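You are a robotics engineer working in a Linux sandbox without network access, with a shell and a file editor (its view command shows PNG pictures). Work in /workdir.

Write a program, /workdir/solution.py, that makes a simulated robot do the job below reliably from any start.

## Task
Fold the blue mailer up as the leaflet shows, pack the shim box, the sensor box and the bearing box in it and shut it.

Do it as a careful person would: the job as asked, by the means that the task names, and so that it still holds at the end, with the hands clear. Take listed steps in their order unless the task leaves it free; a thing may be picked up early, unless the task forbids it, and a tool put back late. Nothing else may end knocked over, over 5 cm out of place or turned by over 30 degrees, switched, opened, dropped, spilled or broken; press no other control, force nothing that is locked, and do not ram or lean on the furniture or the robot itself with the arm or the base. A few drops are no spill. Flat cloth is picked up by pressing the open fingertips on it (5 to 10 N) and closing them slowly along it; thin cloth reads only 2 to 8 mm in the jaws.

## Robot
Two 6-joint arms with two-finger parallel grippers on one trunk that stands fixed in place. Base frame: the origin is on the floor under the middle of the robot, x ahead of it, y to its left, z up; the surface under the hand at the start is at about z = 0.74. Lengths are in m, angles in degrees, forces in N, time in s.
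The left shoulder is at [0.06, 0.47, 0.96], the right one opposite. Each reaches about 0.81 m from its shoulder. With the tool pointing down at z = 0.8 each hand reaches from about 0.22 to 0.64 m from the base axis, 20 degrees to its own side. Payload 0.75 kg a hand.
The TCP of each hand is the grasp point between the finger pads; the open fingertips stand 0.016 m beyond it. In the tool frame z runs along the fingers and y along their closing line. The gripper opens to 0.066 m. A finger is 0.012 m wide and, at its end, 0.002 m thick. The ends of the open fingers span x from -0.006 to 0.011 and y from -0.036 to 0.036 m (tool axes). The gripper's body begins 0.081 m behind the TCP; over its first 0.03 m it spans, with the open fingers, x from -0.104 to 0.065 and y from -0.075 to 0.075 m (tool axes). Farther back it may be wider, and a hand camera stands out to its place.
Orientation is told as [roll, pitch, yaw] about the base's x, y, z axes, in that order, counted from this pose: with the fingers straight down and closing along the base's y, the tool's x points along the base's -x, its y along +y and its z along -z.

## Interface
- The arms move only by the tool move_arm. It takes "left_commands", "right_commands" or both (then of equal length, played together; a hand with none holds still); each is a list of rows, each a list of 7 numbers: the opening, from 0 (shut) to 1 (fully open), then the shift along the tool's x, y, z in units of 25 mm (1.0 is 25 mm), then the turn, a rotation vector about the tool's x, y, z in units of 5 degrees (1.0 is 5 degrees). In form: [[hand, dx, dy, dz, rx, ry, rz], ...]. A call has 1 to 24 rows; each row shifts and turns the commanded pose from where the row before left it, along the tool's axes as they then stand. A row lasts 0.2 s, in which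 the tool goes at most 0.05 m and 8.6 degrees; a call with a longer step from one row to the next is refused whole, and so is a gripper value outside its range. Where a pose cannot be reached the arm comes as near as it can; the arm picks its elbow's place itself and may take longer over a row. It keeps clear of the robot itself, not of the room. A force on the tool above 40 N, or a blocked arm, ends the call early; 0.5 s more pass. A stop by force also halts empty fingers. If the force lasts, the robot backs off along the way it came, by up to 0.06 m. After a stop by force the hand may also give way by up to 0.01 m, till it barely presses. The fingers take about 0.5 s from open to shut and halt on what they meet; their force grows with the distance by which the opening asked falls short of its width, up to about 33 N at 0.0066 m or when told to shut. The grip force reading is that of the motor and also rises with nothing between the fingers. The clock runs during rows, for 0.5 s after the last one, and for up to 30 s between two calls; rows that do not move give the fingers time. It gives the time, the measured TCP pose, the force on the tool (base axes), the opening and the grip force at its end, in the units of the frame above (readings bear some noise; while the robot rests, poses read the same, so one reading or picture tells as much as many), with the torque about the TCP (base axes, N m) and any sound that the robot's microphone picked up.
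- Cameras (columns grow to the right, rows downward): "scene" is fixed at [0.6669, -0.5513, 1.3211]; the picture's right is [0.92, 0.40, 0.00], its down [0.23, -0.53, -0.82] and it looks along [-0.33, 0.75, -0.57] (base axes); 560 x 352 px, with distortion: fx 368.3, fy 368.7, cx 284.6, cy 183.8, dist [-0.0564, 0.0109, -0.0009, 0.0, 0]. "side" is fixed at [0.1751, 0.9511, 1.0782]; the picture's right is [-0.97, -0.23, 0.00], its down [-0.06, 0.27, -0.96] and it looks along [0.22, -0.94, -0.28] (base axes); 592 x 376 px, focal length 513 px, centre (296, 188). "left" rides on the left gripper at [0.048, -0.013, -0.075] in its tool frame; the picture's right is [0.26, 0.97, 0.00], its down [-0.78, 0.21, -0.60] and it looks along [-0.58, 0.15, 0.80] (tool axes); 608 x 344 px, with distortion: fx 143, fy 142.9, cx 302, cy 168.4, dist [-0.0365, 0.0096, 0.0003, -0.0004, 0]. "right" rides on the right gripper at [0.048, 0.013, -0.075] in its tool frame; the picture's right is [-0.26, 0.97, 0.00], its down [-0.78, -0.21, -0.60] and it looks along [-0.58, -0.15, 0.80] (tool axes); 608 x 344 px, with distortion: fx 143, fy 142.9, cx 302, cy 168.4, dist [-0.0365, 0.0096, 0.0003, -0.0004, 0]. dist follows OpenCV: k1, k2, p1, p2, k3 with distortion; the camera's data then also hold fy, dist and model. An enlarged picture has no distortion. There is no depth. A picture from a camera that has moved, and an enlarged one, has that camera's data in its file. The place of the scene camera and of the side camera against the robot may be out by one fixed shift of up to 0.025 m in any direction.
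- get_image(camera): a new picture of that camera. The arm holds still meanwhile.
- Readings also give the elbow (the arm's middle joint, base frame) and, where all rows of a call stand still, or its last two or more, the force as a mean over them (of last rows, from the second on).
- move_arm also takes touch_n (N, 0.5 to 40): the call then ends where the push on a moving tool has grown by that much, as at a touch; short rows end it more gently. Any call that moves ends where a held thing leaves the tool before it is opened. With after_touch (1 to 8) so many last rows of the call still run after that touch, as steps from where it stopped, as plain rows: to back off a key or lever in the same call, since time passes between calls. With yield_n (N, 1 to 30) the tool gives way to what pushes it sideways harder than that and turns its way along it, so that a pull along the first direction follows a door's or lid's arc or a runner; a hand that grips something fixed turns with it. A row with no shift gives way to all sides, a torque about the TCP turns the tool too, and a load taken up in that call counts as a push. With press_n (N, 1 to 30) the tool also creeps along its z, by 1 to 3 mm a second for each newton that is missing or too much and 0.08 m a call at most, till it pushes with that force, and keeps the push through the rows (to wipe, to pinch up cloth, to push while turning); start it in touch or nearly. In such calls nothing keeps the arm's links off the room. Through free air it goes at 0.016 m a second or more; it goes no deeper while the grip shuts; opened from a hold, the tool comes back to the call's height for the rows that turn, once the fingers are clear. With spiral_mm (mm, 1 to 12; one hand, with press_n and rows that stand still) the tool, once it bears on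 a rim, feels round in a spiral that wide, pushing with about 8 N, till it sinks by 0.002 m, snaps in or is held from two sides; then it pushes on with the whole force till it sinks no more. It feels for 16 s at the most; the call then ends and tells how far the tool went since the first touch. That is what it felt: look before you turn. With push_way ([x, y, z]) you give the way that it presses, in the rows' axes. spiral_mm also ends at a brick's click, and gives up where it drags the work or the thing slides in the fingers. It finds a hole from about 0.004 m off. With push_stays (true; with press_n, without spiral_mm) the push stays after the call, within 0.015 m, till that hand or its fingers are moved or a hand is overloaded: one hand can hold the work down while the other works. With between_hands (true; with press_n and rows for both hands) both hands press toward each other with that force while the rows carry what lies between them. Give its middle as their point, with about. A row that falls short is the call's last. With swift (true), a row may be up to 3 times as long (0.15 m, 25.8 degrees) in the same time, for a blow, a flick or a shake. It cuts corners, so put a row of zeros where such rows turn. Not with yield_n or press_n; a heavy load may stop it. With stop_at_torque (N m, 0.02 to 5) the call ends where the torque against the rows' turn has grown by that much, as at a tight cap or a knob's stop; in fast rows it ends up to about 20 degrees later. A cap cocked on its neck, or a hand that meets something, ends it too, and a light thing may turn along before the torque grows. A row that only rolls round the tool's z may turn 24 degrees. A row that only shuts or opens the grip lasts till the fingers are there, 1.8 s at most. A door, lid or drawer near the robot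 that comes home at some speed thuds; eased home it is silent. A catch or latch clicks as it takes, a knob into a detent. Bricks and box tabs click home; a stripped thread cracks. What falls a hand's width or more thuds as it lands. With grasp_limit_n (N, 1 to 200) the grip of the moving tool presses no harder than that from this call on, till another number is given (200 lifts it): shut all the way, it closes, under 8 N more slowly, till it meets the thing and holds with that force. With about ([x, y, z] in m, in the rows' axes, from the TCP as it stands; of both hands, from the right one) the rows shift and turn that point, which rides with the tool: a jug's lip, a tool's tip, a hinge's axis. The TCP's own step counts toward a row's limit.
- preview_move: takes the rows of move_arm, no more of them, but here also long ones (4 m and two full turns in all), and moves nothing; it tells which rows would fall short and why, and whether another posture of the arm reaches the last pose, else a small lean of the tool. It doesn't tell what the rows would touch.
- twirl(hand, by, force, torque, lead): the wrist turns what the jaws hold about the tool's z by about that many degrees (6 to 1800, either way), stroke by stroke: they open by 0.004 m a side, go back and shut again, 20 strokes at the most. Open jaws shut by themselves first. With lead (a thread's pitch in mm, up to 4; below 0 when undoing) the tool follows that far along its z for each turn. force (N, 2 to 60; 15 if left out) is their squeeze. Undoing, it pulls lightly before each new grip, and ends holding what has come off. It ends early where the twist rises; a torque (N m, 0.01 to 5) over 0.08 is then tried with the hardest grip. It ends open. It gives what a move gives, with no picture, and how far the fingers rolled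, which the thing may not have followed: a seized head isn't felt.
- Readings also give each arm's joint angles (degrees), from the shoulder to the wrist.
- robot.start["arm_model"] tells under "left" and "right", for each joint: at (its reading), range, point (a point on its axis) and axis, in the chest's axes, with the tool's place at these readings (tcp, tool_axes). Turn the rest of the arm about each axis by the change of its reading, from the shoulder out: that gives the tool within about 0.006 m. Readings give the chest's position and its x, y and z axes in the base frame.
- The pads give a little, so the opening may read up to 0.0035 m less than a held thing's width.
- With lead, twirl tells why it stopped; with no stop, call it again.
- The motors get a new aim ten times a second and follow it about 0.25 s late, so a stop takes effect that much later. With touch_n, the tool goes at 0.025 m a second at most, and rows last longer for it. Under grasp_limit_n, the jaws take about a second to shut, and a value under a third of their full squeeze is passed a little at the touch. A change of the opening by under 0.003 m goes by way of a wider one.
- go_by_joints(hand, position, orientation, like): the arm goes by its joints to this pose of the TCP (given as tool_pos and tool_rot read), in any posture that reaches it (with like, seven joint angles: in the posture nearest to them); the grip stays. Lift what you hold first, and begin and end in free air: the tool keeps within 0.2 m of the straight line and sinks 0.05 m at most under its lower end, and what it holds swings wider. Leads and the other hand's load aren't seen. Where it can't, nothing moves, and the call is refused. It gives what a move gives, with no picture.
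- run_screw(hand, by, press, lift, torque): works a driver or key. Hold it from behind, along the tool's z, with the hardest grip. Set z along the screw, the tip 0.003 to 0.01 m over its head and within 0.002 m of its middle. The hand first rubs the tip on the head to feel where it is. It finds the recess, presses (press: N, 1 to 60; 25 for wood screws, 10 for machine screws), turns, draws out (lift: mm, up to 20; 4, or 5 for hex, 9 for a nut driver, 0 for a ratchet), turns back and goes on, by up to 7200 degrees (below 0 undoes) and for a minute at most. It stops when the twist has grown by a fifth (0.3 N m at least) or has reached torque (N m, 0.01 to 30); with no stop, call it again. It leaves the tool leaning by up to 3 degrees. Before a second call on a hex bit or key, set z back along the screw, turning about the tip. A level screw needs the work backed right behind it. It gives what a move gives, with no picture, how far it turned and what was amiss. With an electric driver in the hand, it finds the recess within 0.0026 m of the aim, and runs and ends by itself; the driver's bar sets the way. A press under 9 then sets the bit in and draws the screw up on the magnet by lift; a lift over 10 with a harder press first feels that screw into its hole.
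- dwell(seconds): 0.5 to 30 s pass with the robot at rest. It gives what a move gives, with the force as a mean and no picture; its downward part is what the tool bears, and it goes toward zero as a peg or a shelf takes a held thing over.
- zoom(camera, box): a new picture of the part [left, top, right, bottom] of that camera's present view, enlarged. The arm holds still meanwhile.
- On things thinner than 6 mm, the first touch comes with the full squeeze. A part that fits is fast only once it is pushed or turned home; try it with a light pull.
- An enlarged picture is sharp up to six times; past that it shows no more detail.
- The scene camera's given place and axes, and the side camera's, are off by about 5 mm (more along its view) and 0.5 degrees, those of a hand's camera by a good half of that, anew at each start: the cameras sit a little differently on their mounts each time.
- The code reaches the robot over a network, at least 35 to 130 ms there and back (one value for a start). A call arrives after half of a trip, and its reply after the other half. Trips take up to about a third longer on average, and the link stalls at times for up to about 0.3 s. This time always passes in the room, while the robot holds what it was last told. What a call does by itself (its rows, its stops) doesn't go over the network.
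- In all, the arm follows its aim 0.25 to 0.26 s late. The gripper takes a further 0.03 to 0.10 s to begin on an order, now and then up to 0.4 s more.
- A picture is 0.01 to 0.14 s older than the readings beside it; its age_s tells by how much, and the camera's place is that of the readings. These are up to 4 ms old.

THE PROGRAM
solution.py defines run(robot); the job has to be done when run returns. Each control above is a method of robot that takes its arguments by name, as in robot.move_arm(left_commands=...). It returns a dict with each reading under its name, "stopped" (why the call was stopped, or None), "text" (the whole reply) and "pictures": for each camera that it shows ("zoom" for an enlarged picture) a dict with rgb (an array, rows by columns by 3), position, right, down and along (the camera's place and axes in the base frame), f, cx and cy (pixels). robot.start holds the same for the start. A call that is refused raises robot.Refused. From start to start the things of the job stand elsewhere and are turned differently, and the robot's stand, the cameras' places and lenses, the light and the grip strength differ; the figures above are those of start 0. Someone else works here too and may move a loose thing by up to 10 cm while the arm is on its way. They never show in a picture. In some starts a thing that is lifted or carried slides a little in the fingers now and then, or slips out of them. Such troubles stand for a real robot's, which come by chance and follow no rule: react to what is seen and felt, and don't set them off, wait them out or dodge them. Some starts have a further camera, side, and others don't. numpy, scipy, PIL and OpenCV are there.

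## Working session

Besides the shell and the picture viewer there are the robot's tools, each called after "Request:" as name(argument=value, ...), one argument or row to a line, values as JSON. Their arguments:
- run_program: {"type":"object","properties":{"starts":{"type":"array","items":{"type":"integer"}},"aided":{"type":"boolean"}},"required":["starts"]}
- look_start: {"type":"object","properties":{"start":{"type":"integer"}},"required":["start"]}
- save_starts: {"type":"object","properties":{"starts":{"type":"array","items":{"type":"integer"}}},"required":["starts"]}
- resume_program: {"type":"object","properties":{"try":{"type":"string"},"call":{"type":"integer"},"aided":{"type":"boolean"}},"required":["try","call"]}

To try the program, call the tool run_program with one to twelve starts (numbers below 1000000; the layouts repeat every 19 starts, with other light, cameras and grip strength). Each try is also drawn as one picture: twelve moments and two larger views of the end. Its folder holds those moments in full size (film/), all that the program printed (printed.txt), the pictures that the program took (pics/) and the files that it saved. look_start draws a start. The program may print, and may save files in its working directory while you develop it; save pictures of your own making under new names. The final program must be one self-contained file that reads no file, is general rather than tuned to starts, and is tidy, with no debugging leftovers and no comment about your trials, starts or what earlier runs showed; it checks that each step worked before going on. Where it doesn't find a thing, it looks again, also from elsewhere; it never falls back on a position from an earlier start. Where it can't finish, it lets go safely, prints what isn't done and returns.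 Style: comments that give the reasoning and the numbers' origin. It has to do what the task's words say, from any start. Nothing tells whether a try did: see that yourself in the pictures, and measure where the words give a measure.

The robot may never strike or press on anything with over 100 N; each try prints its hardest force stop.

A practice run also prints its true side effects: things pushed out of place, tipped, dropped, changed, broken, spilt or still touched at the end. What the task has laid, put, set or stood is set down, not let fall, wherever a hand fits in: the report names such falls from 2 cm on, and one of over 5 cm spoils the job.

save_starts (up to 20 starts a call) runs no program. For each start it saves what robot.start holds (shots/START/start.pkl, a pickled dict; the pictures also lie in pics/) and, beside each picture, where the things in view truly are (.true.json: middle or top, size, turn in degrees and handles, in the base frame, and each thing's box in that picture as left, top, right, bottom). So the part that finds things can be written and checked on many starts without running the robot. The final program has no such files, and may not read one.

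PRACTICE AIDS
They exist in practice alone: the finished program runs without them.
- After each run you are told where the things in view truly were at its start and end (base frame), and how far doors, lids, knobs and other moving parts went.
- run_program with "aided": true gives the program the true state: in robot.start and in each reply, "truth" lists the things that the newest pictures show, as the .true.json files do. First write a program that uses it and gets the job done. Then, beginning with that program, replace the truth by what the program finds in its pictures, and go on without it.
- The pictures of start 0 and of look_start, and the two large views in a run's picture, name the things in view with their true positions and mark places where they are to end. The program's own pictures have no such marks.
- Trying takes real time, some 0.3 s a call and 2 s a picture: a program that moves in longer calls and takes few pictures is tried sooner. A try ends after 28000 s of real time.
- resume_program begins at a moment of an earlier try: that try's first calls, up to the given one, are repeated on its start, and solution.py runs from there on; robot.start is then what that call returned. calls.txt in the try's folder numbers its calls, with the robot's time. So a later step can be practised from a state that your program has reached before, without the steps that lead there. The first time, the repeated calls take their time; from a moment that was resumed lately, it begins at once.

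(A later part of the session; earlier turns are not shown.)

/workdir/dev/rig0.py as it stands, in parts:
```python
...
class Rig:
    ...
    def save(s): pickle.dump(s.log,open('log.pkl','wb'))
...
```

```bash
cd /workdir && cat src/d_rig.py src/d_room.py src/d_see.py
```

```text
# ---------------------------------------------------------------- the arms

# Fitted to where the joints come to rest: each stops short of its command by FRICTION, against
# its last movement, and hangs off it by SAG per metre of the lever that the hand's weight has on it;
# the friction too grows with that lever. STIFFNESS (N m per radian) is the slope of the force
# reading against each joint's lag.
FRICTION = vec(0.14, 0.1, 0.3, 0.21, 0.23, 0.23)
FRICTION_GROWTH = vec(0, 1.5, 0.63, 0, 0, 0)
SAG = vec(0, 2.04, 1.1, 6.1, 1.0, 0)
WEIGHT_AT = vec(0, 0, -142)
STIFFNESS = vec(65, 280, 280, 20, 100, 10)
FULL_GAP = 66.0
ROW = 0.2
NO_PUSH = np.zeros(3)


class Arm:
    """One arm: what it was told, what it reads and where it truly is."""

    def __init__(self, h, reading):
        self.h = h
        self.error = np.zeros(12)       # joint offsets, shift of the arm's foot, shift of the tool
        self.mount = mount(h)
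        self.bias = np.zeros(6)
        self.part = tip()               # the point of the tool that pushes
        self.update(reading)
        self.restart()
        # At the start the arm hangs about 6 mm under a command that points straight down.
        self.command = pose(DOWN, self.read[:3, 3] + (1, 0, 6))

    def update(self, reading):
        roll, pitch, yaw = reading[self.h + "_tool_rot"]
        self.read = pose(rot(yaw * Z) @ rot(pitch * Y) @ rot(roll * X) @ DOWN,
                         1000 * np.array(reading[self.h + "_tool_pos"]))
        self.q = inverse(self.h, self.read)
        self.gap = 1000 * reading[self.h + "_finger_gap"]
        self.force = np.array(reading[self.h + "_wrist_force"])

    def restart(self):
        """After a stop, the robot's command is the one that keeps the arm where it is."""
        self.aim, self.aim_gap = self.T, min(self.gap, FULL_GAP)
        self.q_aim, self.drag, self.push = self.q, np.zeros(6), NO_PUSH
        self.command = forward(self.h, self.q + self.lead(self.q))

    def true(self, q, error=None):
        e = self.error if error is None else error
        return pose(p=e[6:9]) @ forward(self.h, q + e[:6]) @ pose(p=e[9:])

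    def joints(self, T):
        """The readings at which the tool truly has the pose T."""
        e = self.error
        return inverse(self.h, pose(p=-e[6:9]) @ T @ pose(p=-e[9:])) - e[:6]

    @property
    def T(self):
        return self.true(self.q)

    @property
    def off(self):
        """How far the tool is from its aim."""
        return np.linalg.norm(apart(self.T, self.aim)[:3])

    def levers(self, q, point):
        """How far this point of the tool goes for each joint, in metres per radian."""
        here = at(forward(self.h, q), point)
        return np.array([at(forward(self.h, q + 0.01 * e), point) - here for e in np.eye(6)]) / np.radians(10)

    def give(self, way):
        """How far the pushing part gives way to a force along this direction, in mm per newton."""
        return 1000 * ((self.levers(self.q, self.part) @ way) ** 2 / STIFFNESS).sum()

    def lead(self, q):
        """How far the joints' commands must lie from q to hold the arm there with its push."""
        lever = self.levers(q, WEIGHT_AT)[:, 2]
        return self.bias + SAG * lever + (FRICTION + FRICTION_GROWTH * np.abs(lever)) * self.drag \
            + np.degrees(self.levers(q, self.part) @ self.push / STIFFNESS)

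    def learn(self, joints=True, share=0.45):
        """In free air, what is left between aim and reading is partly an error of the lead."""
        self.bias = np.clip(self.bias + joints * share * np.clip(self.q_aim - self.q, -0.8, 0.8), -1.5, 1.5)

    def from_here(self):
        """Plan on from where the tool is, not from where it was meant to be."""
        self.aim, self.q_aim = self.T, self.q

    def row(self, T, gap, push):
        """The row of move_arm that aims the tool at T, leading each joint by its friction."""
        q = self.joints(T)
        if (q < LIMITS[:, 0]).any() or (q > LIMITS[:, 1]).any() or q[2] < 12:
            raise GiveUp("the %s hand cannot reach %s" % (self.h, np.round(T[:3, 3])))
        self.drag, self.push = np.clip(self.drag + (q - self.q_aim) / 0.1, -1, 1), push
        step = apart(self.command, forward(self.h, q + self.lead(q)))
        step /= max(1, np.linalg.norm(step[:3]) / 49, np.linalg.norm(step[3:]) / 8.5)
        self.command = self.command @ nudge(step)
        self.aim, self.q_aim, self.aim_gap = T, q, gap
        return [float(np.clip(gap / FULL_GAP, 0, 1))] + (step / vec(25, 25, 25, 5, 5, 5)).tolist()


class Rig:
    """Both arms and the cameras, in the true base frame."""

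    def __init__(self, robot):
        self.robot = robot
        self.arms = {h: Arm(h, robot.start) for h in SIDE}
        self.heard = ""

    def __getitem__(self, h):
        return self.arms[h]

    def take(self, reading):
        for arm in self.arms.values():
            arm.update(reading)
        self.heard += reading["text"]
        return reading

    def plan(self, ways, speed, spin, least):
        """Each hand's pose, gap and push, row by row."""
        rows, starts = [], [(self[h].aim, self[h].aim_gap, self[h].push) for h in ways]
        for legs in zip(*ways.values()):
            ends = [(leg if isinstance(leg, tuple) else (leg,)) for leg in legs]
            ends = [end + start[len(end):] for start, end in zip(starts, ends)]
            steps = [apart(start[0], end[0]) for start, end in zip(starts, ends)]
            seconds = max(max(np.linalg.norm(s[:3]) / speed, np.linalg.norm(s[3:]) / spin, least) for s in steps)
            count = int(np.ceil(seconds / ROW - 1e-6))
            rows += [{h: (blend(A, B, t), gap_a + t * (gap_b - gap_a), push_a + t * (push_b - push_a))
                      for h, (A, gap_a, push_a), (B, gap_b, push_b) in zip(ways, starts, ends)}
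                     for t in np.arange(1, count + 1) / count]
            starts = ends
        return rows

    def move(self, ways, speed=120.0, spin=35.0, free=True, least=0.2, squeeze=None):
        """Lead the hands through their waypoints together. ways maps a hand to a list of poses,
        (pose, gap) or (pose, gap, push); lists are of equal length. Speeds are per second, and a leg
        lasts least seconds or more. free tells that the hands touch nothing firmer than a flap."""
        plan, before, spare = self.plan(ways, speed, spin, least), {h: self[h].q for h in ways}, int(not free)
        while plan:
            order = {h + "_commands": [self[h].row(*aims[h]) for aims in plan[:24]] for h in plan[0]}
            if squeeze:
                order["grasp_limit_n"] = squeeze
            reading = self.take(self.robot.move_arm(**order))
            why = reading["stopped"] or ("out of reach" if "out of reach" in reading["text"] else "")
            if not why:
                plan = plan[24:]
                continue
            stay = {h: (arm.aim, arm.aim_gap, arm.push) for h, arm in self.arms.items()}
            for arm in self.arms.values():
                arm.restart()
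            # Card that gives way between the jaws reads as a lost grip, and the joints' friction can lift a
            # firm push to the force limit for a moment. A stop ends every push, so both hands ease back
            # in and go on; the caller checks its own grip. A second stop by force is an obstacle.
            spare -= "left the tool" not in why
            row = re.search(r"row (\d+)", why)
            if spare < 0 or not row:
                raise GiveUp("a move was stopped: " + why.split(";")[0])
            rest = [{**stay, **aims} for aims in plan[int(row[1]) - 1:]]
            plan = self.plan({h: [aim] for h, aim in rest[0].items()}, 40, 20, 0.4) + rest[1:]
        for h in ways:
            if free and not self[h].push.any():
                self[h].learn((self[h].q - before[h]) * self[h].drag > 0.3)
                self[h].q_aim = self[h].q

    def travel(self, goals, speed=220.0):
        """Through free air to these (pose, gap), joint by joint: a straight path may pass a straight wrist."""
        ways = {}
        for h, (T, gap) in goals.items():
            arm = self[h]
            ways[h] = [(arm.true(q), gap) for q in np.linspace(arm.joints(arm.aim), arm.joints(T), 7)[1:-1]] + [(T, gap)]
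        self.move(ways, speed, 40)

    def wait(self, seconds):
        """Let time pass. A firm push may creep up to the force limit, and is then taken up again more lightly."""
        if self.take(self.robot.dwell(seconds=float(seconds)))["stopped"]:
            stay = {h: [(arm.aim, arm.aim_gap, 0.8 * arm.push)] for h, arm in self.arms.items()}
            for arm in self.arms.values():
                arm.restart()
            self.move(stay, 40, 20, free=False, least=1.0)

    def settle(self, *hands, within=0.8):
        """In free air: correct what friction has left between the tools and their aims."""
        biases = {h: self[h].bias for h in hands}
        for _ in range(3):
            off = [h for h in hands if self[h].off > within]
            if off:
                self.move({h: [self[h].aim] for h in off}, free=False)
            for h in off:
                self[h].learn()
                self[h].q_aim = self[h].q
        for h in hands:
            self[h].bias = biases[h]

    def hold(self, poses, newtons=8.0):
        """Come down from just above these poses until the fingertips rest on the card, and keep it down.
        The push is given to the joints as torques: a command straight down would drag the card along."""
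        self.move({h: [pose(p=7 * Z) @ T] for h, T in poses.items()}, 60)
        self.move({h: [pose(p=-2.5 * Z) @ T] for h, T in poses.items()}, 20, free=False)
        for h in poses:
            self[h].from_here()
            self[h].drag = np.zeros(6)
        self.move({h: [(self[h].aim, self[h].aim_gap, -newtons * Z)] for h in poses}, free=False, least=0.6)

    def let_up(self, *hands, by=25.0):
        """End a hold and rise straight up."""
        for h in hands:
            self[h].from_here()
            self[h].push = np.zeros(3)
        self.move({h: [self[h].aim, pose(p=by * Z) @ self[h].aim] for h in hands}, 80, free=False)

    def look(self, camera):
        """A picture, with the camera's pose as well as it is known."""
        view = View(self.robot.get_image(camera=camera)["pictures"][camera])
        if camera in SIDE:
            view.T = self[camera].T @ self[camera].mount
        return view


def parked(h):
    """Beside the work, high enough to pass over anything on the table."""
    return placed(tilted(0, 0, -40 * SIDE[h]), (310, 340 * SIDE[h], 960))


def calibrate(rig, blank):
    """Each hand looks at the flat blank from several poses. One fit then gives the blank's pose and
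    the errors of both arms, so that the fingertips are known against the card to about 1 mm."""
    sights = []
    for h, s in SIDE.items():
        arm, views, qs = rig[h], [], []
        # x and y of the fingertips from the blank's middle, their height, and the tool's lean and yaw
        for x, y, z, toward, tilt, yaw in (
                (40, 150, 110, -60, 5, -30), (50, 60, 120, -10, 30, 20), (130, 60, 110, -60, 25, -30),
                (60, -20, 90, -90, 40, -80), (30, 60, 100, -150, 25, -130), (50, 170, 90, -120, 10, -170)):
            point = blank[:3, 3] + (x, s * y, z)
            point[0], point[1] = max(point[0], 320), s * max(s * point[1], y - 40)
            rig.move({h: [placed(tilted(s * toward, tilt, s * yaw), point)]}, 200, 40)
            views.append(rig.look(h))
            qs.append(arm.q)
        rig.move({h: [parked(h)]}, 200, 40)
        arm.mount = find_mount(h, views, arm.gap)
        for view, q in zip(views, qs):
            view.T = arm.true(q) @ arm.mount
            fit = fit_blank(view, inv(spot_blank(view, blank)[0]) @ view.T)
            if fit:
                # 0.5 mm and 0.1 degrees of play in the joints come on top of the picture's own error
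                spread = np.linalg.inv(fit[1]) + np.diag(np.repeat([0.5, 0.1], 3) ** 2)
                sights.append((h, q, fit[0], np.linalg.cholesky(np.linalg.inv(spread)).T))
        if sum(sight[0] == h for sight in sights) < 4:
            raise GiveUp("the %s hand's camera cannot make out the blank" % h)
    spread = np.r_[np.tile([1, 1, 1, 2, 2, 5, 2, 2, 2, 0.7, 0.7, 0.7], 2), 30, 30, 5]

    def errors(x):
        place = blank @ pose(rot(x[26] * Z), (x[24], x[25], 0))
        return np.concatenate([x / spread] + [
            weight @ apart(seen, inv(place) @ rig[h].true(q, x[:12] if h == "left" else x[12:24]) @ rig[h].mount)
            for h, q, seen, weight in sights])
    x = least_squares(errors, least_squares(errors, np.zeros(27)).x, loss="soft_l1", f_scale=1.5).x
    rig["left"].error, rig["right"].error = x[:12], x[12:24]
    for arm in rig.arms.values():
        arm.aim = arm.true(arm.q_aim)
    return blank @ pose(rot(x[26] * Z), (x[24], x[25], 0))



# ---------------------------------------------------------------- room for a hand

def filled(*blocks):
    return np.vstack([np.stack(np.meshgrid(*(np.linspace(a, b, 2 + (b - a) // 14) for a, b in block)), -1).reshape(-1, 3)
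                      for block in blocks])


# The gripper's rail, camera, bracket and wrist, and the thick part of the +y finger when shut, as points
# in the tool frame, from the hand's description and pictures.
BODY = filled(((-33, 22), (-80, 80), (-110, -78)), ((22, 66), (-24, 24), (-98, -68)),
              ((-104, -30), (-23, 23), (-112, -81)), ((-35, 35), (-35, 35), (-230, -112)))
KNUCKLE = filled(((-33, 25), (25, 25), (-46, -46)), ((-25, 17), (32, 32), (-78, -78)), ((-17, 16), (14, 14), (-15, -15)))
# The plate that the arms stand on, and the back of the table with the leaflet and the spare cartons.
KEEP_OUT = [(np.eye(4), vec(-200, -620, 783), vec(172, 620, 835)), (np.eye(4), vec(655, -700, 0), vec(999, 700, 1010))]


def clearance(mailer, T, gap):
    """Distance from the gripper to the room's blocks and to the rectangles round the mailer's panels."""
    hand = np.vstack([BODY, KNUCKLE + gap / 2 * Y, (KNUCKLE + gap / 2 * Y) * (1, -1, 1)])
    blocks = KEEP_OUT + [(frame, slab.hull.min(0), slab.hull.max(0)) for frame, slab in zip(mailer.frames(), SLABS.values())]
    return min(np.linalg.norm(points - np.clip(points, low, high), axis=1).min()
               for frame, low, high in blocks for points in [at(inv(frame) @ T, hand)])


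def ease(mailer, h, T, gap=FULL_GAP):
    """How much room a hand has at T and above it, in its joints and round its body; under 6 it is not to be tried."""
    return min(min(slack(h, U), clearance(mailer, U, gap), 20) for U in (pose(p=z * Z) @ T for z in (0, 30, 60, 100)))


# ---------------------------------------------------------------- keeping track of the mailer

def beside(mailer, h, x=-35):
    """Above the side flap and ahead of the lid's wing: from here a hand sees the whole mailer, and gets
    anywhere without brushing the card."""
    return placed(mailer.tool(h, -70, 25, -130), at(mailer.T, (x, (209 + x / 4) * SIDE[h], 150)))


def side_creases(h):
    return [h + " outer wall", h + " wall top", h + " inner wall"]


def lies_flat(mailer, name):
    return name == "floor" or abs(mailer.angles[name]) < 2 and lies_flat(mailer, PANELS[name][0])


def glance(rig, mailer, hands, off=2.0, loose=(), unsure=()):
    """Correct the mailer from what these hands see where they are; it may be off by that many mm. The loose
    creases may be off by 15 degrees and the unsure ones by any angle. Tells whether the pictures agree."""
    def spread(name):
        if name in loose or name in unsure:
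            return 15
        fixed = lies_flat(mailer, name) or name.split()[0] in mailer.latched and "wing" not in name
        return 0.5 if fixed else 10 if name == "lid" else 5
    new, stray, met = fit_mailer([rig.look(h) for h in hands], mailer,
                                 vec(off, off, off / 2.5, *map(spread, mailer.angles)), unsure)
    note(rig, mailer, new, stray, met)
    # A true fit has up to 0.17 of its silhouette off the blue, which is the white print.
    if stray > 0.23 or met < 50 * len(hands):
        return False
    mailer.T = new.T
    for name, angle in new.angles.items():
        if spread(name) > 0.5:
            mailer.angles[name] = max(angle, 0) if lies_flat(mailer, PANELS[name][0]) else angle
    return True


def survey(rig, mailer, loose=(), unsure=()):
    """Both hands, free of the card, look at the mailer: from beside it, and if they cannot make it out
    there, from higher up."""
    for rise, off in ((0, 10), (70, 30), (130, 30)):
        rig.travel({h: (pose(p=rise * vec(-0.3, 0.4 * s, 1)) @ beside(mailer, h), FULL_GAP) for h, s in SIDE.items()})
        before = mailer.T
        if glance(rig, mailer, SIDE, off, loose, unsure):
            if not rise and np.linalg.norm(apart(before, mailer.T)) < 30:
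                return
            rig.travel({h: (beside(mailer, h), FULL_GAP) for h in SIDE})
            if glance(rig, mailer, SIDE, 5, loose):
                return
        unsure = [name for name in mailer.angles if name.split()[0] not in mailer.latched or "wing" in name]
    raise GiveUp("the mailer cannot be made out")
```

```bash
cd /workdir && ls runs/078_start30/pics | tail -40 && cat src/c_blank.py src/b_camera.py
```

```text
585_right.json
585_right.png
587_scene.json
587_scene.png
588_right.json
588_right.png
590_scene.json
590_scene.png
591_right.json
591_right.png
593_scene.json
593_scene.png
594_left.json
594_left.png
596_right.json
596_right.png
598_scene.json
598_scene.png
599_left.json
599_left.png
606_left.json
606_left.png
607_right.json
607_right.png
609_scene.json
609_scene.png
610_right.json
610_right.png
612_scene.json
612_scene.png
613_right.json
613_right.png
615_scene.json
615_scene.png
616_left.json
616_left.png
624_left.json
624_left.png
625_right.json
625_right.png

# ---------------------------------------------------------------- the flat blank

# The mailer's frame: origin on the table under the middle of its floor, x toward the lid, y to the
# left. Its left half's outline was measured in a rectified, enlarged picture.
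CARD = 3.0
HALF_OUTLINE = [
    (-129.5, 10.5), (-129.5, 90), (-127, 90), (-125.5, 117), (-111.5, 142.5), (-64.5, 142.5), (-60, 138),
    (-58, 138), (-58, 167), (-53.7, 167), (-51, 245), (51, 245), (53.7, 167), (58, 167), (58, 138), (60, 138),
    (64.5, 142.5), (111.5, 142.5), (125.5, 117), (127, 90), (129.5, 90), (129.5, 82.5), (131.5, 82.5),
    (132.7, 90), (137.6, 104), (148.8, 120), (163, 134), (178.5, 146.2), (210.5, 146.2), (232, 82.5),
    (239.3, 82.5), (239.3, 77.7), (283.5, 77.7), (292, 76), (299, 71.3), (303.8, 64), (305.5, 55.7)]
OUTLINE = np.array(HALF_OUTLINE + [(x, -y) for x, y in HALF_OUTLINE[::-1]])


def both_halves(points):
    return points + [(x, -y) for x, y in points[::-1]]


def make_panels():
    """Each panel's parent, a point on its crease, the axis about which it folds up and its outline."""
    panels = {
        "floor": (None, None, None, both_halves([(-56.5, 93.2), (56.5, 93.2)])),
        "front wall": ("floor", (-56.5, 0), Y, both_halves([(-129.5, 90), (-56.5, 90)])),
        "back wall": ("floor", (56.5, 0), -Y, both_halves([(56.5, 90), (129.5, 90)])),
        "lid": ("back wall", (129.5, 0), -Y, both_halves([(129.5, 82.5), (239.3, 82.5)])),
        "tuck flap": ("lid", (239.3, 0), -Y, both_halves(
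            [(239.3, 77.7), (283.5, 77.7), (292, 76), (299, 71.3), (303.8, 64), (305.5, 55.7)]))}
    ear = [(60, 90), (60, 138), (64.5, 142.5), (111.5, 142.5), (125.5, 117), (127, 90)]
    wing = [(131.5, 82.5), (132.7, 90), (137.6, 104), (148.8, 120), (163, 134), (178.5, 146.2), (210.5, 146.2),
            (232, 82.5)]
    for h, s in SIDE.items():
        for name, parent, crease, points in (
                ("front ear", "front wall", 90, [(-x, y) for x, y in ear[::-1]]),
                ("back ear", "back wall", 90, ear),
                ("lid wing", "lid", 82.2, wing),
                ("outer wall", "floor", 93.2, [(-58, 93.2), (-58, 166.2), (58, 166.2), (58, 93.2)]),
                ("wall top", h + " outer wall", 166.2, [(-53.7, 166.2), (-53.7, 173.1), (53.7, 173.1), (53.7, 166.2)]),
                ("inner wall", h + " wall top", 173.1, [(-53.7, 173.1), (-51, 245), (51, 245), (53.7, 173.1)])):
            panels[h + " " + name] = (parent, (0, s * crease), s * X, [(x, s * y) for x, y in points][::s])
    return panels


PANELS = make_panels()


class Mailer:
    """Where the mailer lies and how far each crease stands folded."""

    def __init__(self, T):
        self.T = T
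        self.angles = dict.fromkeys(list(PANELS)[1:], 0.0)
        self.latched = set()            # the sides whose tabs have clicked

    def frame(self, name, bent={}):
        """Takes a point of the flat blank to where this panel has it, with these creases bent anew."""
        parent, crease, axis, _ = PANELS[name]
        if parent is None:
            return self.T
        return self.frame(parent, bent) @ turn_about(vec(*crease, CARD / 2), bent.get(name, self.angles[name]) * axis)

    def frames(self):
        """The frames of all panels, in the order of PANELS."""
        done = {}
        for name, (parent, crease, axis, _) in PANELS.items():
            done[name] = done[parent] @ turn_about(vec(*crease, CARD / 2), self.angles[name] * axis) if parent else self.T
        return list(done.values())

    def tool(self, h, toward, tilt, yaw, roll=0):
        """Tool axes against the mailer, given for the left hand and mirrored for the right."""
        s = SIDE[h]
        return self.T[:3, :3] @ tilted(s * toward, tilt, s * yaw) @ rot(s * roll * Z)


def outline_samples():
    """Points every 4 mm on the outline's longer edges (not on the tabs), with outward normals."""
    rows = []
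    for a, b in zip(OUTLINE, OUTLINE[1:]):
        length, t = np.linalg.norm(b - a), unit(b - a)
        for s in np.arange(3, length - 2.9, 4):
            x, y = a + s * t
            if not (abs(y) > 244 and 17 < abs(x) < 43):
                rows.append([(x, y, 0), (-t[1], t[0], 0)])
    return np.array(rows).transpose(1, 0, 2)


RIM, RIM_OUT = outline_samples()


def blueness(r, b):
    """About +0.3 on the card and -0.3 on the table top, in any of the lights."""
    return (b - r) / (b + r + 20)


def table_grid(step, x=(50, 800), y=(-620, 620), z=TABLE):
    xs, ys = np.meshgrid(np.arange(*x, step), np.arange(*y, step))
    return np.dstack([xs, ys, np.full(xs.shape, z)])


def spot_blank(view, near=None):
    """Rough pose of the flat blank and the share of it that agrees: the outline's best match in the
    picture seen from above. Blue counts for a pose inside the outline and against it outside, table
    colour the other way round, and whatever hides the table (the dark arms) not at all."""
    step, half = 4, 85
    if near is None:
        grid, yaws = table_grid(step, (-250, 950), (-750, 750)), np.arange(-180, 180, 3.0)
    else:
        grid = table_grid(step, near[0, 3] + vec(-400, 400), near[1, 3] + vec(-400, 400))
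        yaws = heading(near) + np.arange(-10, 11, 2.0)
    top = view.from_above(grid)
    blue = blueness(top[..., 0], top[..., 2])
    evidence = np.float32(blue > 0.15) - np.float32(blue < -0.15)
    best = (None, -np.inf)
    for yaw in yaws:
        inside = np.zeros((2 * half + 1,) * 2, np.uint8)
        cv2.fillPoly(inside, [np.int32(np.round(OUTLINE @ rot(yaw * Z)[:2, :2].T / step) + half)], 1)
        template = np.float32(2.0 * inside - cv2.dilate(inside, np.ones((11, 11), np.uint8)))
        _, score, _, (i, j) = cv2.minMaxLoc(cv2.matchTemplate(evidence, template, cv2.TM_CCORR))
        if score / np.abs(template).sum() > best[1]:
            best = (on_table(*grid[j + half, i + half, :2], yaw), score / np.abs(template).sum())
    return best


def fit_blank(view, T, reaches=(16, 12, 8, 5, 3, 3), spread=(20, 3.5)):
    """The camera's pose in the flat blank's frame, starting from T, with its information matrix."""
    x = np.zeros(6)
    for reach in reaches:
        now = T @ nudge(x)
        # Where the cut edge faces the camera, its foot borders on the table; elsewhere its top does.
        points = RIM + np.outer(((now[:3, 3] - RIM) * RIM_OUT).sum(1) < 0, CARD * Z)
        px, n = view.across(points, np.cross(RIM_OUT, Z), RIM_OUT, now)
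        steps = np.arange(-reach - 4, reach + 4.1, 0.5)
        r, _, b = view.sample(px[:, None] + steps[:, None] * n[:, None])
        blue, allowed = blueness(r, b), np.zeros(r.shape, bool)
        allowed[:, 8:-8] = (blue[:, :-16] > 0.1) & (blue[:, 15:-1] < -0.08) & (blue[:, 12:-4] < -0.05) \
            & (r[:, 12:-4] > 60)
        offset, ok = steepest(r, allowed, steps, reach, 15)
        ok &= view.within(px)
        if ok.sum() < 30:
            return None
        P, seen, n = points[ok], (px + offset[:, None] * n)[ok], n[ok]

        def errors(x):
            return ((view.project(P, T @ nudge(x)) - seen) * n).sum(1)
        x, info = refine(errors, x, np.repeat(np.float64(spread), 3), max(0.5, reach / 4))
    return (T @ nudge(x), info) if np.median(np.abs(errors(x))) < 0.4 else None


# ---------------------------------------------------------------- cameras

def mount(h):
    """The hand camera's nominal pose in the tool frame (mean of the camera data against the tool pose)."""
    along = unit((-0.577, 0.1528 * SIDE[h], 0.8024))
    right = unit(np.cross(along, Z))
    right *= np.sign(right[1])
    return pose(np.array([right, np.cross(along, right), along]).T, (48, -12.7 * SIDE[h], -74.5))


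class View:
    """A picture with its lens and the camera's pose T (x right, y down, z along the view)."""

    def __init__(self, picture):
        self.rgb = np.asarray(picture["rgb"])
        self.f = vec(picture["f"], picture.get("fy", picture["f"]))
        self.centre = vec(picture["cx"], picture["cy"])
        self.dist = np.asarray(picture.get("dist", np.zeros(5)), float)
        axes = np.array([picture["right"], picture["down"], picture["along"]], float).T
        self.T = pose(rot(rotvec(axes)), 1000 * np.asarray(picture["position"], float))
        self.size = vec(*self.rgb.shape[1::-1])

    def project(self, points, T=None):
        d = at(inv(self.T if T is None else T), points)
        x, y = [d[..., k] / np.maximum(d[..., 2], 1) for k in (0, 1)]
        k1, k2, p1, p2, k3 = self.dist
        r = np.minimum(x * x + y * y, 9)
        bent = np.stack([x * k + 2 * p1 * x * y + p2 * (r + 2 * x * x),
                         y * k + p1 * (r + 2 * y * y) + 2 * p2 * x * y], -1)
        return self.centre + self.f * bent

    def within(self, px, margin=3):
        return ((px > margin) & (px < self.size - 1 - margin)).all(-1)

    def sample(self, px):
        """Red, green and blue at these pixels."""
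        return [map_coordinates(self.rgb[..., c], [px[..., 1], px[..., 0]], np.float32, order=1, mode="nearest")
                for c in range(3)]

    def across(self, points, tangents, outward, T=None):
        """Pixels of points on edges, with the edges' outward normals in the picture."""
        px = self.project(points, T)
        d = self.project(points + 0.1 * tangents, T) - px
        n = np.c_[-d[:, 1], d[:, 0]] / (np.linalg.norm(d, axis=1)[:, None] + 1e-12)
        out = self.project(points + 0.1 * outward, T) - px
        return px, n * np.sign((out * n).sum(1))[:, None]

    def from_above(self, grid, image=None):
        """What the picture, or a map made from it, shows at a grid of points; zero where they are out of view."""
        px = self.project(grid).astype(np.float32)
        px[at(inv(self.T), grid)[..., 2] < 20] = -9
        return cv2.remap(self.rgb if image is None else image, px[..., 0], px[..., 1], cv2.INTER_LINEAR).astype(np.float32)


def steepest(level, allowed, steps, reach, least):
    """Offset of the strongest rise along each profile, to a fraction of a pixel, and whether there is one."""
    rise = np.zeros_like(level)
    rise[:, 2:-2] = level[:, 4:] - level[:, :-4]
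    score = np.where(allowed, rise, 0) * np.exp(-0.8 * (steps / reach) ** 2)
    rows = np.arange(len(level))[:, None]
    best = np.clip(score.argmax(1), 4, len(steps) - 5)[:, None]
    near = best + np.arange(-3, 4)
    weight = np.maximum(rise[rows, near] - 0.4 * rise[rows, best], 0)
    return (weight * steps[near]).sum(1) / (weight.sum(1) + 1e-9), score[rows, best][:, 0] > least


def refine(errors, x, spread, scale, rounds=4):
    """Robust Gauss-Newton fit of x (prior: zero, give or take spread); returns x and its information."""
    for _ in range(rounds):
        r = errors(x)
        J = np.array([(errors(x + 1e-3 * e) - r) / 1e-3 for e in np.eye(len(x))]).T
        weight = (1 + (r / scale) ** 2) ** -1.5 / (2 * scale) ** 2
        info = J.T @ (J * weight[:, None]) + np.diag(spread ** -2.0)
        x = x - np.linalg.solve(info, J.T @ (weight * r) + x / spread ** 2)
    return x, info


# Corners of the +y fingertip when shut, triangulated from hand pictures at several openings:
# the two ends of the chisel edge, the outer corner, and points up the outer and the far inner edge.
FINGER = np.array([[8, 0.1, 16], [-1.4, 0, 15.7], [8.1, 2.4, 16], [15.7, 17.1, -20], [-14.1, 3.5, -20]])


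def finger_edges(gap):
    rows = [np.array([FINGER[a] + t * (FINGER[b] - FINGER[a]) + Y * gap / 2, unit(FINGER[b] - FINGER[a]), out])
            * (1, side, 1)
            for side in (1, -1)
            for a, b, count, out in ((0, 1, 4, (0, -1, 1)), (2, 3, 10, (1, 1, 1)), (1, 4, 10, (-1, -1, 1)))
            for t in (np.arange(count) + 0.7) / (count + 0.4)]
    return np.array(rows).transpose(1, 0, 2)


def find_mount(h, views, gap):
    """The camera's true pose in the tool frame, from the outline of the open black fingers."""
    points, tangents, outward = finger_edges(gap)
    x = np.zeros(6)
    for reach in (10, 6, 3, 2):
        found = []
        for view in views:
            px, n = view.across(points, tangents, outward, mount(h) @ nudge(x))
            steps = np.arange(-reach - 3, reach + 3.1, 0.5)
            level = np.max(view.sample(px[:, None] + steps[:, None] * n[:, None]), axis=0)
            allowed = np.zeros(level.shape, bool)
            allowed[:, 6:-6] = (level[:, :-12] < 0.6 * level[:, 12:]) & (level[:, 12:] > 80)
            offset, ok = steepest(level, allowed, steps, 2 * reach, 15)
            found.append((points[ok], (px + offset[:, None] * n)[ok], n[ok]))
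        P, seen, n = map(np.concatenate, zip(*found))
        x, _ = refine(lambda x: ((views[0].project(P, mount(h) @ nudge(x)) - seen) * n).sum(1),
                      x, vec(3, 3, 5, 0.2, 0.2, 0.2), max(0.4, reach / 4))
    return mount(h) @ nudge(x)
```

```bash
cd /workdir && cat src/c_shape.py; ls runs/078_start30/pics | sed -n '1,200p' | grep png | tr '\n' ' '
```

```text
# ---------------------------------------------------------------- matching shapes to pictures

class Slab:
    """A convex outline (clockwise from above) with a thickness: a panel of the card, or a box."""

    def __init__(self, outline, thickness):
        corners = np.c_[np.array(outline, float), np.zeros(len(outline))]
        sides = [(a, unit(b - a), np.linalg.norm(b - a)) for a, b in zip(corners, np.roll(corners, -1, 0))]
        ring = np.array([a + s * t for a, t, length in sides for s in np.arange(0, length, 25)])
        self.thickness, self.hull = thickness, np.vstack([ring, ring + thickness * Z])
        self.rim, self.along = np.array([(a + s * t, t) for a, t, length in sides
                                         for s in np.arange(3, length - 2.9, 4)]).transpose(1, 0, 2)
        self.out = np.cross(Z, self.along)


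SLABS = {name: Slab(panel[3], CARD) for name, panel in PANELS.items()}


def silhouette(view, slabs, frames, shrink=1, T=None):
    """The pixels that the slabs cover, in a picture shrunk that many times."""
    points = np.vstack([at(frame, slab.hull) for slab, frame in zip(slabs, frames)])
    d = at(inv(view.T if T is None else T), points)
    ahead = np.hypot(d[:, 0], d[:, 1]) < 3 * d[:, 2]
    px = np.int32(16 * ((view.project(points, T) + 0.5) / shrink - 0.5))
    mask, first = np.zeros(np.int32(view.size[::-1] // shrink), np.uint8), 0
    for slab in slabs:
        part = slice(first, first + len(slab.hull))
        first = part.stop
        if ahead[part].sum() > 2:
            cv2.fillConvexPoly(mask, cv2.convexHull(px[part][ahead[part]]), 1, shift=4)
    return mask


def climb(score, x, steps, halvings):
    """Pattern search for the highest score: step along each axis while that helps, then halve the steps."""
    best = score(x)
    for scale in 0.5 ** np.arange(halvings + 1):
        for _ in range(4):
            before = best
            for step in np.diag(steps * scale)[np.flatnonzero(steps)]:
                for way in (step, -step):
                    moved = False
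                    while (new := score(x + way)) > best:
                        x, best, moved = x + way, new, True
                    if moved:
                        break
            if best == before:
                break
    return x, best


def card_evidence(view, shrink):
    """+1 where the picture shows the card's blue, -1 where it shows the table's brown, -0.6 where it is bright
    and grey (the room, but also the card's print), and 0 where it is dark: the arms are, and they may hide the card."""
    rgb = np.float32(cv2.resize(view.rgb, tuple(np.int32(view.size // shrink).tolist()), interpolation=cv2.INTER_AREA))
    red, blue = rgb[..., 0], blueness(rgb[..., 0], rgb[..., 2])
    return np.float32(np.select([blue > 0.12, (blue < -0.1) & (red > 75), (blue < 0.04) & (red > 110)], [1, -1, -0.6]))


def outline_edges(view, frames, T, reach):
    """Where the model's silhouette has an edge of the card near it: for each such point its panel, its place
    on the flat blank, the edge's pixel and its outward normal."""
    covered = silhouette(view, SLABS.values(), frames, T=T)
    rows = []
    for k, (slab, frame) in enumerate(zip(SLABS.values(), frames)):
        eye = at(inv(frame), T[:3, 3])
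        # Where a cut edge faces the camera, its far border is the outline; elsewhere its near one is.
        top = (((eye - slab.rim) * slab.out).sum(1) < 0) == (eye[2] > CARD / 2)
        flat = slab.rim + np.outer(top, CARD * Z)
        rows.append((np.full(len(flat), k), flat, at(frame, flat), slab.along @ frame[:3, :3].T, slab.out @ frame[:3, :3].T))
    panel, flat, points, tangents, outward = map(np.concatenate, zip(*rows))
    px, n = view.across(points, tangents, outward, T)
    ok = view.within(px, 6) & (at(inv(T), points)[:, 2] > 25) & ~((abs(flat[:, 1]) > 244) & (abs(abs(flat[:, 0]) - 30) < 13))
    for beyond in (2, 4):
        i, j = np.int32(np.round(np.where(ok[:, None], px + beyond * n, 0))).T
        ok &= covered[j, i] == 0
    panel, flat, px, n = panel[ok], flat[ok], px[ok], n[ok]
    steps = np.arange(-reach - 5, reach + 5.1, 0.5)
    r, _, b = view.sample(px[:, None] + steps[:, None] * n[:, None])
    blue, allowed = blueness(r, b), np.zeros(r.shape, bool)
    allowed[:, 10:-8] = (np.maximum(blue[:, :-18], blue[:, 5:-13]) > 0.1) & (blue[:, 17:-1] < 0.02) & (r[:, 14:-4] > 70)
    offset, ok = steepest(r, allowed, steps, reach, 15)
    return panel[ok], flat[ok], (px + offset[:, None] * n)[ok], n[ok]


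def fit_mailer(views, mailer, spread, unsure=()):
    """Bring the mailer's pose and creases into line with the pictures: first by the overlap of its silhouette
    with the blue, then by the edges. spread tells how far off x, y, the heading and each crease may be.
    Returns the new mailer, the share of its silhouette that lies on something else than card, and the
    number of edge points that it meets within a pixel."""
    known = vec(*mailer.angles.values())

    def shaped(x):
        new = Mailer(on_table(*(mailer.T[:2, 3] + x[:2]), heading(mailer.T) + x[2]))
        new.angles = dict(zip(mailer.angles, known + x[3:len(spread)]))
        return new
    evidence = [card_evidence(view, 2) for view in views]

    def overlap(x):
        frames = shaped(x).frames()
        return sum(cv2.sumElems(e * silhouette(view, SLABS.values(), frames, 2))[0] for view, e in zip(views, evidence)) \
            - 15 * np.abs(x / spread).sum()
    x = np.zeros(len(spread))
    for _ in range(1 + bool(unsure)):
        x, _ = climb(overlap, x, np.minimum(spread, 12) * (spread > 2.5), 2)
        # A crease that may not have done what it was meant to is tried all the way round.
        for k in (list(mailer.angles).index(name) for name in unsure):
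            axis = np.eye(len(x))[3 + k]
            x = max([x] + [x + (a - known[k] - x[3 + k]) * axis for a in range(-20, 121, 10)], key=overlap)
    # Each camera may be 0.7 mm and 0.2 degrees from where the arm's readings put it.
    x, spread_all = np.r_[x, np.zeros(6 * len(views))], np.r_[spread, np.tile(np.repeat([0.7, 0.2], 3), len(views))]

    def cameras(x):
        return [view.T @ nudge(off) for view, off in zip(views, x[len(spread):].reshape(-1, 6))]
    for reach in (8, 5, 3, 2):
        frames = shaped(x).frames()
        edges = [outline_edges(view, frames, T, reach) for view, T in zip(views, cameras(x))]

        def errors(x):
            frames = np.array(shaped(x).frames())
            return np.concatenate([
                ((view.project((frames[k, :3, :3] @ flat[..., None])[..., 0] + frames[k, :3, 3], T) - seen) * n).sum(1)
                for view, T, (k, flat, seen, n) in zip(views, cameras(x), edges)])
        x, _ = refine(errors, x, spread_all, max(0.6, reach / 3), 2)
    frames = shaped(x).frames()
    seen = np.concatenate([e[silhouette(view, SLABS.values(), frames, 2, T) > 0] for view, e, T in zip(views, evidence, cameras(x))])
    return shaped(x), -seen[seen < 0].sum() / max(np.abs(seen).sum(), 1), (np.abs(errors(x)) < 1).sum()


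# Length, width and height of each box, and how its chroma differs from the table's (medians of scene
# and hand pictures; the table's own chroma varies by 0.03 within a picture).
BOXES = {"shim box": ((90, 52, 16), (0, -0.55)),
         "sensor box": ((100, 46, 17), (-0.16, 0.28)),
         "bearing box": ((75, 50, 16), (-0.48, 0.02))}


def box_slab(name, margin=0):
    length, width, height = BOXES[name][0]
    return Slab(both_halves([(-length / 2 - margin, width / 2 + margin), (length / 2 + margin, width / 2 + margin)]), height)


def tones(rgb):
    """Red and blue against green, and green itself, as logarithms: so brightness and colour cast only add."""
    r, g, b = np.moveaxis(np.log(np.float32(rgb) + 6), -1, 0)
    return np.stack([r - g, b - g, g], -1)


def box_evidence(view, name):
    """+1 where the picture shows this box's colour, -1 where it shows the table or the card, else 0."""
    top = view.from_above(table_grid(10, (200, 620), (-540, 540))).reshape(-1, 3)
    top = top[(blueness(top[:, 0], top[:, 2]) < -0.12) & (top[:, 0] > 70)]
    if len(top) < 30:
        return np.zeros(view.rgb.shape[:2], np.float32)
    off, colour = tones(cv2.blur(view.rgb, (2, 2))) - np.median(tones(top), 0), vec(*BOXES[name][1])
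    share = off[..., :2] @ colour / (colour @ colour)
    aside = np.linalg.norm(off[..., :2] - share[..., None] * colour, axis=-1)
    # White has the chroma of the grey robot, so it must also be about as bright as the table.
    box = (share > 0.55) & (share < 2) & (aside < 0.14) & (off[..., 2] > (-0.3 if name == "sensor box" else -0.9))
    ground = (np.linalg.norm(off[..., :2], axis=-1) < 0.4 * np.linalg.norm(colour)) | (off[..., 1] > 0.55)
    return np.float32(box) - np.float32(ground & (off[..., 2] > -1))


def spot_box(views, name, z=0, near=None):
    """Pose of a box that lies z over the table, with its x along its length, and how well it matches (a
    box in full view has 0.5 or more): first a search of the pictures as seen from above, then its silhouette."""
    (length, width, height), step = BOXES[name][0], 5
    span = ((105, 715), (-655, 655)) if near is None else near[:2, 3:] + vec(-110, 110)
    grid = table_grid(step, *span, TABLE + z + height)
    evidence = [box_evidence(view, name) for view in views]
    tops = np.array([view.from_above(grid, e) for view, e in zip(views, evidence)])
    top, found = tops.sum(0) / np.maximum(np.abs(tops).sum(0), 1), []
    for yaw in range(0, 180, 12):
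        x, y = np.moveaxis(np.abs(step * (np.dstack(np.meshgrid(range(27), range(27))) - 13) @ rot(yaw * Z)[:2, :2]), -1, 0)
        beyond = np.maximum(x - length / 2, y - width / 2)
        inside, ring = np.float32(beyond < 0), np.float32((beyond > 9) & (beyond < 22))
        # The box's colour inside counts only with bare ground round it: the leaflet is white too.
        score = np.maximum(cv2.matchTemplate(top, inside / inside.sum(), cv2.TM_CCORR), 0) \
            * cv2.matchTemplate(top, -ring / ring.sum(), cv2.TM_CCORR)
        _, best, _, (i, j) = cv2.minMaxLoc(score)
        found.append((best, *grid[j + 13, i + 13, :2], yaw))
    match, *x = max(found)
    slabs = [box_slab(name)]
    evidence = [e + 0.3 * (e == 0) for e in evidence]       # its label and shaded sides belong to it too

    def overlap(x):
        return sum(cv2.sumElems(e * silhouette(view, slabs, [pose(p=z * Z) @ on_table(*x)]))[0] for view, e in zip(views, evidence))
    return on_table(*climb(overlap, vec(*x), vec(4, 4, 4), 3)[0]), match
000_left.png 000_right.png 000_scene.png 000_side.png 001_scene.png 004_left.png 007_left.png 009_left.png 011_left.png 014_left.png 016_left.png 020_right.png 022_right.png 025_right.png 027_right.png 029_right.png 032_right.png 034_scene.png 035_left.png 036_right.png 038_left.png 057_right.png 080_left.png 081_right.png 091_left.png 092_right.png 095_left.png 134_left.png 139_left.png 140_right.png 142_scene.png 143_left.png 144_right.png 195_left.png 196_right.png 197_scene.png 198_left.png 199_right.png 201_left.png 234_left.png 240_left.png 241_right.png 242_scene.png 243_left.png 244_right.png 296_left.png 297_right.png 298_scene.png 299_left.png 300_right.png 307_left.png 320_left.png 338_left.png 339_right.png 340_scene.png 341_left.png 342_right.png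 349_right.png 362_right.png 380_left.png 381_right.png 382_scene.png 383_left.png 384_right.png 390_left.png 408_left.png 425_left.png 436_left.png 453_left.png 454_right.png 455_scene.png 456_left.png 457_right.png 463_right.png 480_right.png 498_right.png 508_right.png 524_left.png 525_right.png 527_left.png 541_left.png 542_right.png 545_left.png 563_left.png 564_right.png 566_right.png 579_left.png 580_right.png 582_right.png 585_right.png 587_scene.png 588_right.png 590_scene.png 591_right.png 593_scene.png 594_left.png 596_right.png 598_scene.png 599_left.png 606_left.png 
```

```bash
cd /workdir && python3 -c "
from PIL import Image
ims=[Image.open('runs/078_start30/pics/%s.png'%n) for n in ('566_right','582_right','585_right','587_scene')]
W=Image.new('RGB',(1216,700))
for i,im in enumerate(ims): W.paste(im,((i%2)*608,(i//2)*346))
W.save('v/a.png')"
```

```text
(no output)
```

View /workdir/v/a.png

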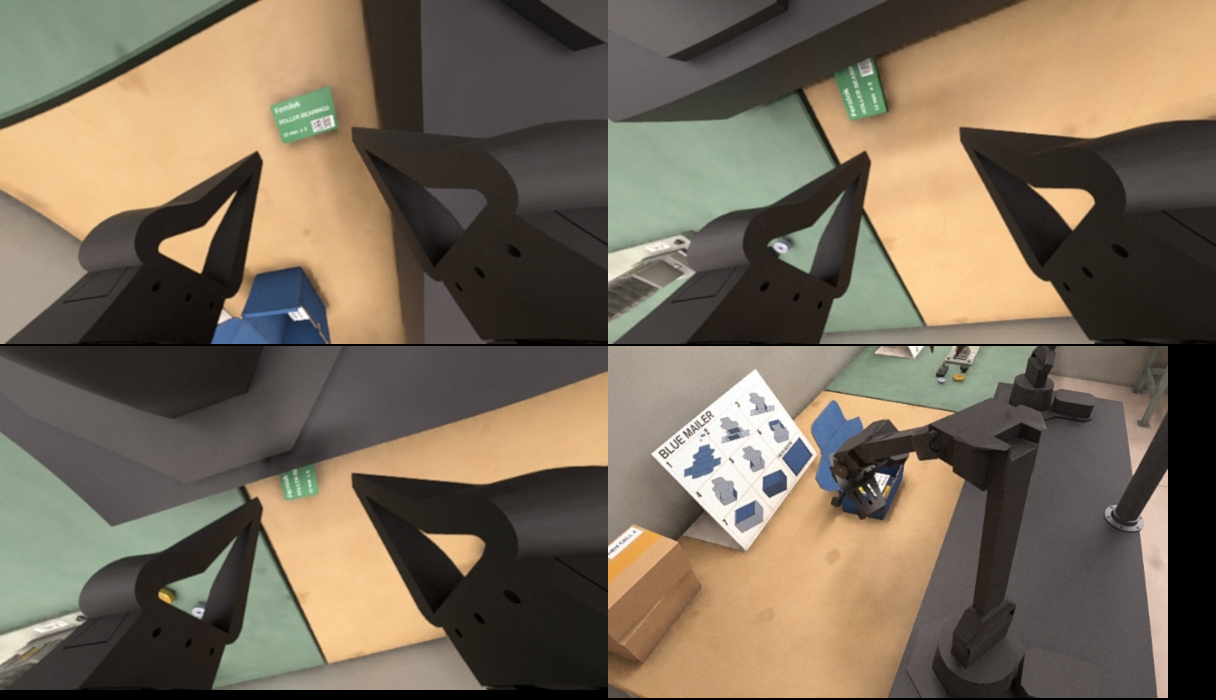

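```bash
cd /workdir && grep -H "MISHAP" runs/07[4-8]_*/out.txt | grep -i "box" | cut -c1-170; echo; grep -H "picked gap\|set gap" runs/07[78]_*/out.txt | awk '{print $1,$2,$3,$4,$5}' | awk '{k=$1; a[k]=a[k]" "$2":"$4} END{for(k in a) print k,a[k]}' | sort; grep -H "TEXT" runs/078_*/out.txt | grep -vi "click\|sound" | cut -c1-170 | head -30
```

```text
runs/076_start19/out.txt:MISHAP #306 the bearing box is not in the jaws in park:1521 pick:1482
runs/076_start19/out.txt:MISHAP #328 the bearing box is not in the jaws in park:1521 pick:1482
runs/076_start22/out.txt:MISHAP #58 the sensor box has slipped out of the jaws in park:1523 set_down:1492
runs/076_start22/out.txt:MISHAP #462 the sensor box is not in the jaws in pack:1534 pick:1482
runs/076_start23/out.txt:MISHAP #52 the bearing box is not in the jaws in park:1521 pick:1482
runs/076_start25/out.txt:MISHAP #391 the sensor box is not in the jaws in park:1521 pick:1482
runs/077_start23/out.txt:MISHAP #502 the shim box is not in the jaws in pack:1599 pick:1547
runs/077_start25/out.txt:MISHAP #51 the sensor box is not in the jaws in park:1586 pick:1547
runs/077_start27/out.txt:MISHAP #38 the sensor box is not in the jaws in park:1586 pick:1547
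runs/077_start28/out.txt:MISHAP #38 the sensor box is not in the jaws in park:1586 pick:1547
runs/077_start29/out.txt:MISHAP #66 the shim box is not in the jaws in park:1586 pick:1547
runs/078_start30/out.txt:MISHAP #519 the bearing box is not in the jaws in pack:1635 pick:1583
runs/078_start30/out.txt:MISHAP #547 the bearing box is not to be found in pack:1634 find_box:1565
runs/078_start30/out.txt:MISHAP #565 a move was stopped: out of reach in pack:1634 find_box:1553 travel:772
runs/078_start32/out.txt:MISHAP #37 the bearing box is not in the jaws in park:1622 pick:1583

runs/077_start19/out.txt:  picked:45.2 set:45.2 picked:49.3 set:49.3
runs/077_start21/out.txt:  picked:49.3 set:49.3 picked:45.1 set:45.1 picked:51.7 set:51.7
runs/077_start23/out.txt:  picked:45.1 set:45.1 picked:49.2 set:49.2 picked:45.1 set:45.1 picked:45.1 set:45.1 picked:19.4 picked:51.6 set:51.6 picked:45.1 set:45.1 picked:49.2 set:49.2
runs/077_start24/out.txt:  picked:51.6 set:51.6 picked:45.1 set:45.1 picked:51.6 set:51.6 picked:51.6 set:51.6 picked:51.6 set:51.6 picked:51.6 set:51.6 picked:51.6 set:51.6 picked:45.1 set:45.1 picked:49.2 set:49.2
runs/077_start25/out.txt:  picked:49.3 set:49.3 picked:0.0 picked:51.7 set:51.7 picked:45.1 set:45.1 picked:45.1 set:45.1 picked:45.1 set:45.1 picked:45.1 set:45.1 picked:45.1 set:45.1 picked:45.1 set:45.1 picked:45.1 set:45.1 picked:45.1 set:45.1 picked:45.1 set:45.1
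runs/077_start26/out.txt:  picked:51.6 set:51.6 picked:49.4 set:49.4 picked:45.1 set:45.1 picked:51.6 set:51.6 picked:45.1 set:45.1 picked:49.4 set:49.4
runs/077_start27/out.txt:  picked:34.4 picked:45.1 set:45.1 picked:51.5 set:51.5 picked:49.3 set:49.3 picked:51.5 set:51.5 picked:45.1 set:45.1 picked:51.5 set:51.5 picked:45.1 set:45.1 picked:49.3 set:49.3
runs/077_start28/out.txt:  picked:30.7 picked:45.1 set:45.1 picked:49.3 set:49.3
runs/077_start29/out.txt:  picked:49.2 set:49.2 picked:45.0 set:45.0 picked:30.0 picked:51.6 set:51.9
runs/077_start30/out.txt:  picked:51.7 set:51.7 picked:49.4 set:49.4
runs/078_start19/out.txt:  picked:45.2 set:45.2 picked:49.3 set:49.3 picked:51.3 set:51.3 picked:45.2 set:45.2 picked:49.3 set:49.3
runs/078_start21/out.txt:  picked:49.3 set:49.3 picked:45.1 set:45.1 picked:51.7 set:51.7 picked:45.1 set:45.1 picked:49.3 set:49.3
runs/078_start25/out.txt:  picked:49.3 set:49.3 picked:45.1 set:45.1 picked:45.1 set:45.1 picked:45.1 set:45.1 picked:45.1 set:45.1 picked:45.1 set:45.1 picked:45.1 set:45.1 picked:45.1 set:45.1 picked:45.1 set:45.1 picked:45.1 set:45.1 picked:45.1 set:45.1 picked:51.7 set:51.7 picked:45.1 set:45.1 picked:49.3 set:49.3
runs/078_start26/out.txt:  picked:51.6 set:51.6 picked:49.4 set:49.4 picked:45.1 set:45.1 picked:51.6 set:51.6 picked:45.1 set:45.1 picked:49.4 set:49.4
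runs/078_start28/out.txt:  picked:45.1 set:45.1 picked:49.3 set:49.3 picked:51.5 set:51.5 picked:45.1 set:45.1 picked:49.3 set:49.3
runs/078_start29/out.txt:  picked:49.2 set:49.2 picked:45.0 set:45.0 picked:51.6 set:51.6 picked:51.6 set:51.6 picked:45.0 set:45.0 picked:49.2 set:49.2
runs/078_start30/out.txt:  picked:51.7 set:51.7 picked:49.4 set:49.4 picked:51.7 set:51.7 picked:45.2 set:45.2 picked:30.4
runs/078_start31/out.txt:  picked:51.6 set:51.6 picked:49.2 set:49.2 picked:49.2 set:49.2 picked:51.6 set:51.6 picked:45.2 set:45.2 picked:49.2 set:49.2
runs/078_start32/out.txt:  picked:0.0 picked:49.1 set:49.1 picked:51.5 set:51.5 picked:45.1 set:45.1 picked:49.1 set:49.1
runs/078_start33/out.txt:  picked:49.4 set:49.4 picked:51.6 set:51.6 picked:45.1 set:45.1 picked:51.6 set:51.6 picked:45.1 set:45.1 picked:49.4 set:49.4
runs/078_start25/out.txt:   [479] TEXT stopped in row 13 (right hand): the held thing left the tool; the commanded pose is now th
runs/078_start26/out.txt:   [234] TEXT stopped in row 3 (left hand): the force on the tool passed its limit at 42 N (the readings
runs/078_start26/out.txt:   [239] TEXT stopped in row 1 (left hand): the force on the tool passed its limit at 40 N (the readings
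runs/078_start26/out.txt:   [495] TEXT stopped in row 10 (right hand): the held thing left the tool; the commanded pose is now th
runs/078_start29/out.txt:   [297] TEXT stopped in row 13 (left hand): the held thing left the tool; the commanded pose is now the
runs/078_start29/out.txt:   [479] TEXT stopped in row 10 (right hand): the held thing left the tool; the commanded pose is now th
runs/078_start30/out.txt:   [565] TEXT right hand out of reach, approached as far as the arm can: row 12 (row 12: the arm would m
runs/078_start31/out.txt:   [271] TEXT stopped in row 13 (left hand): the held thing left the tool; the commanded pose is now the
```

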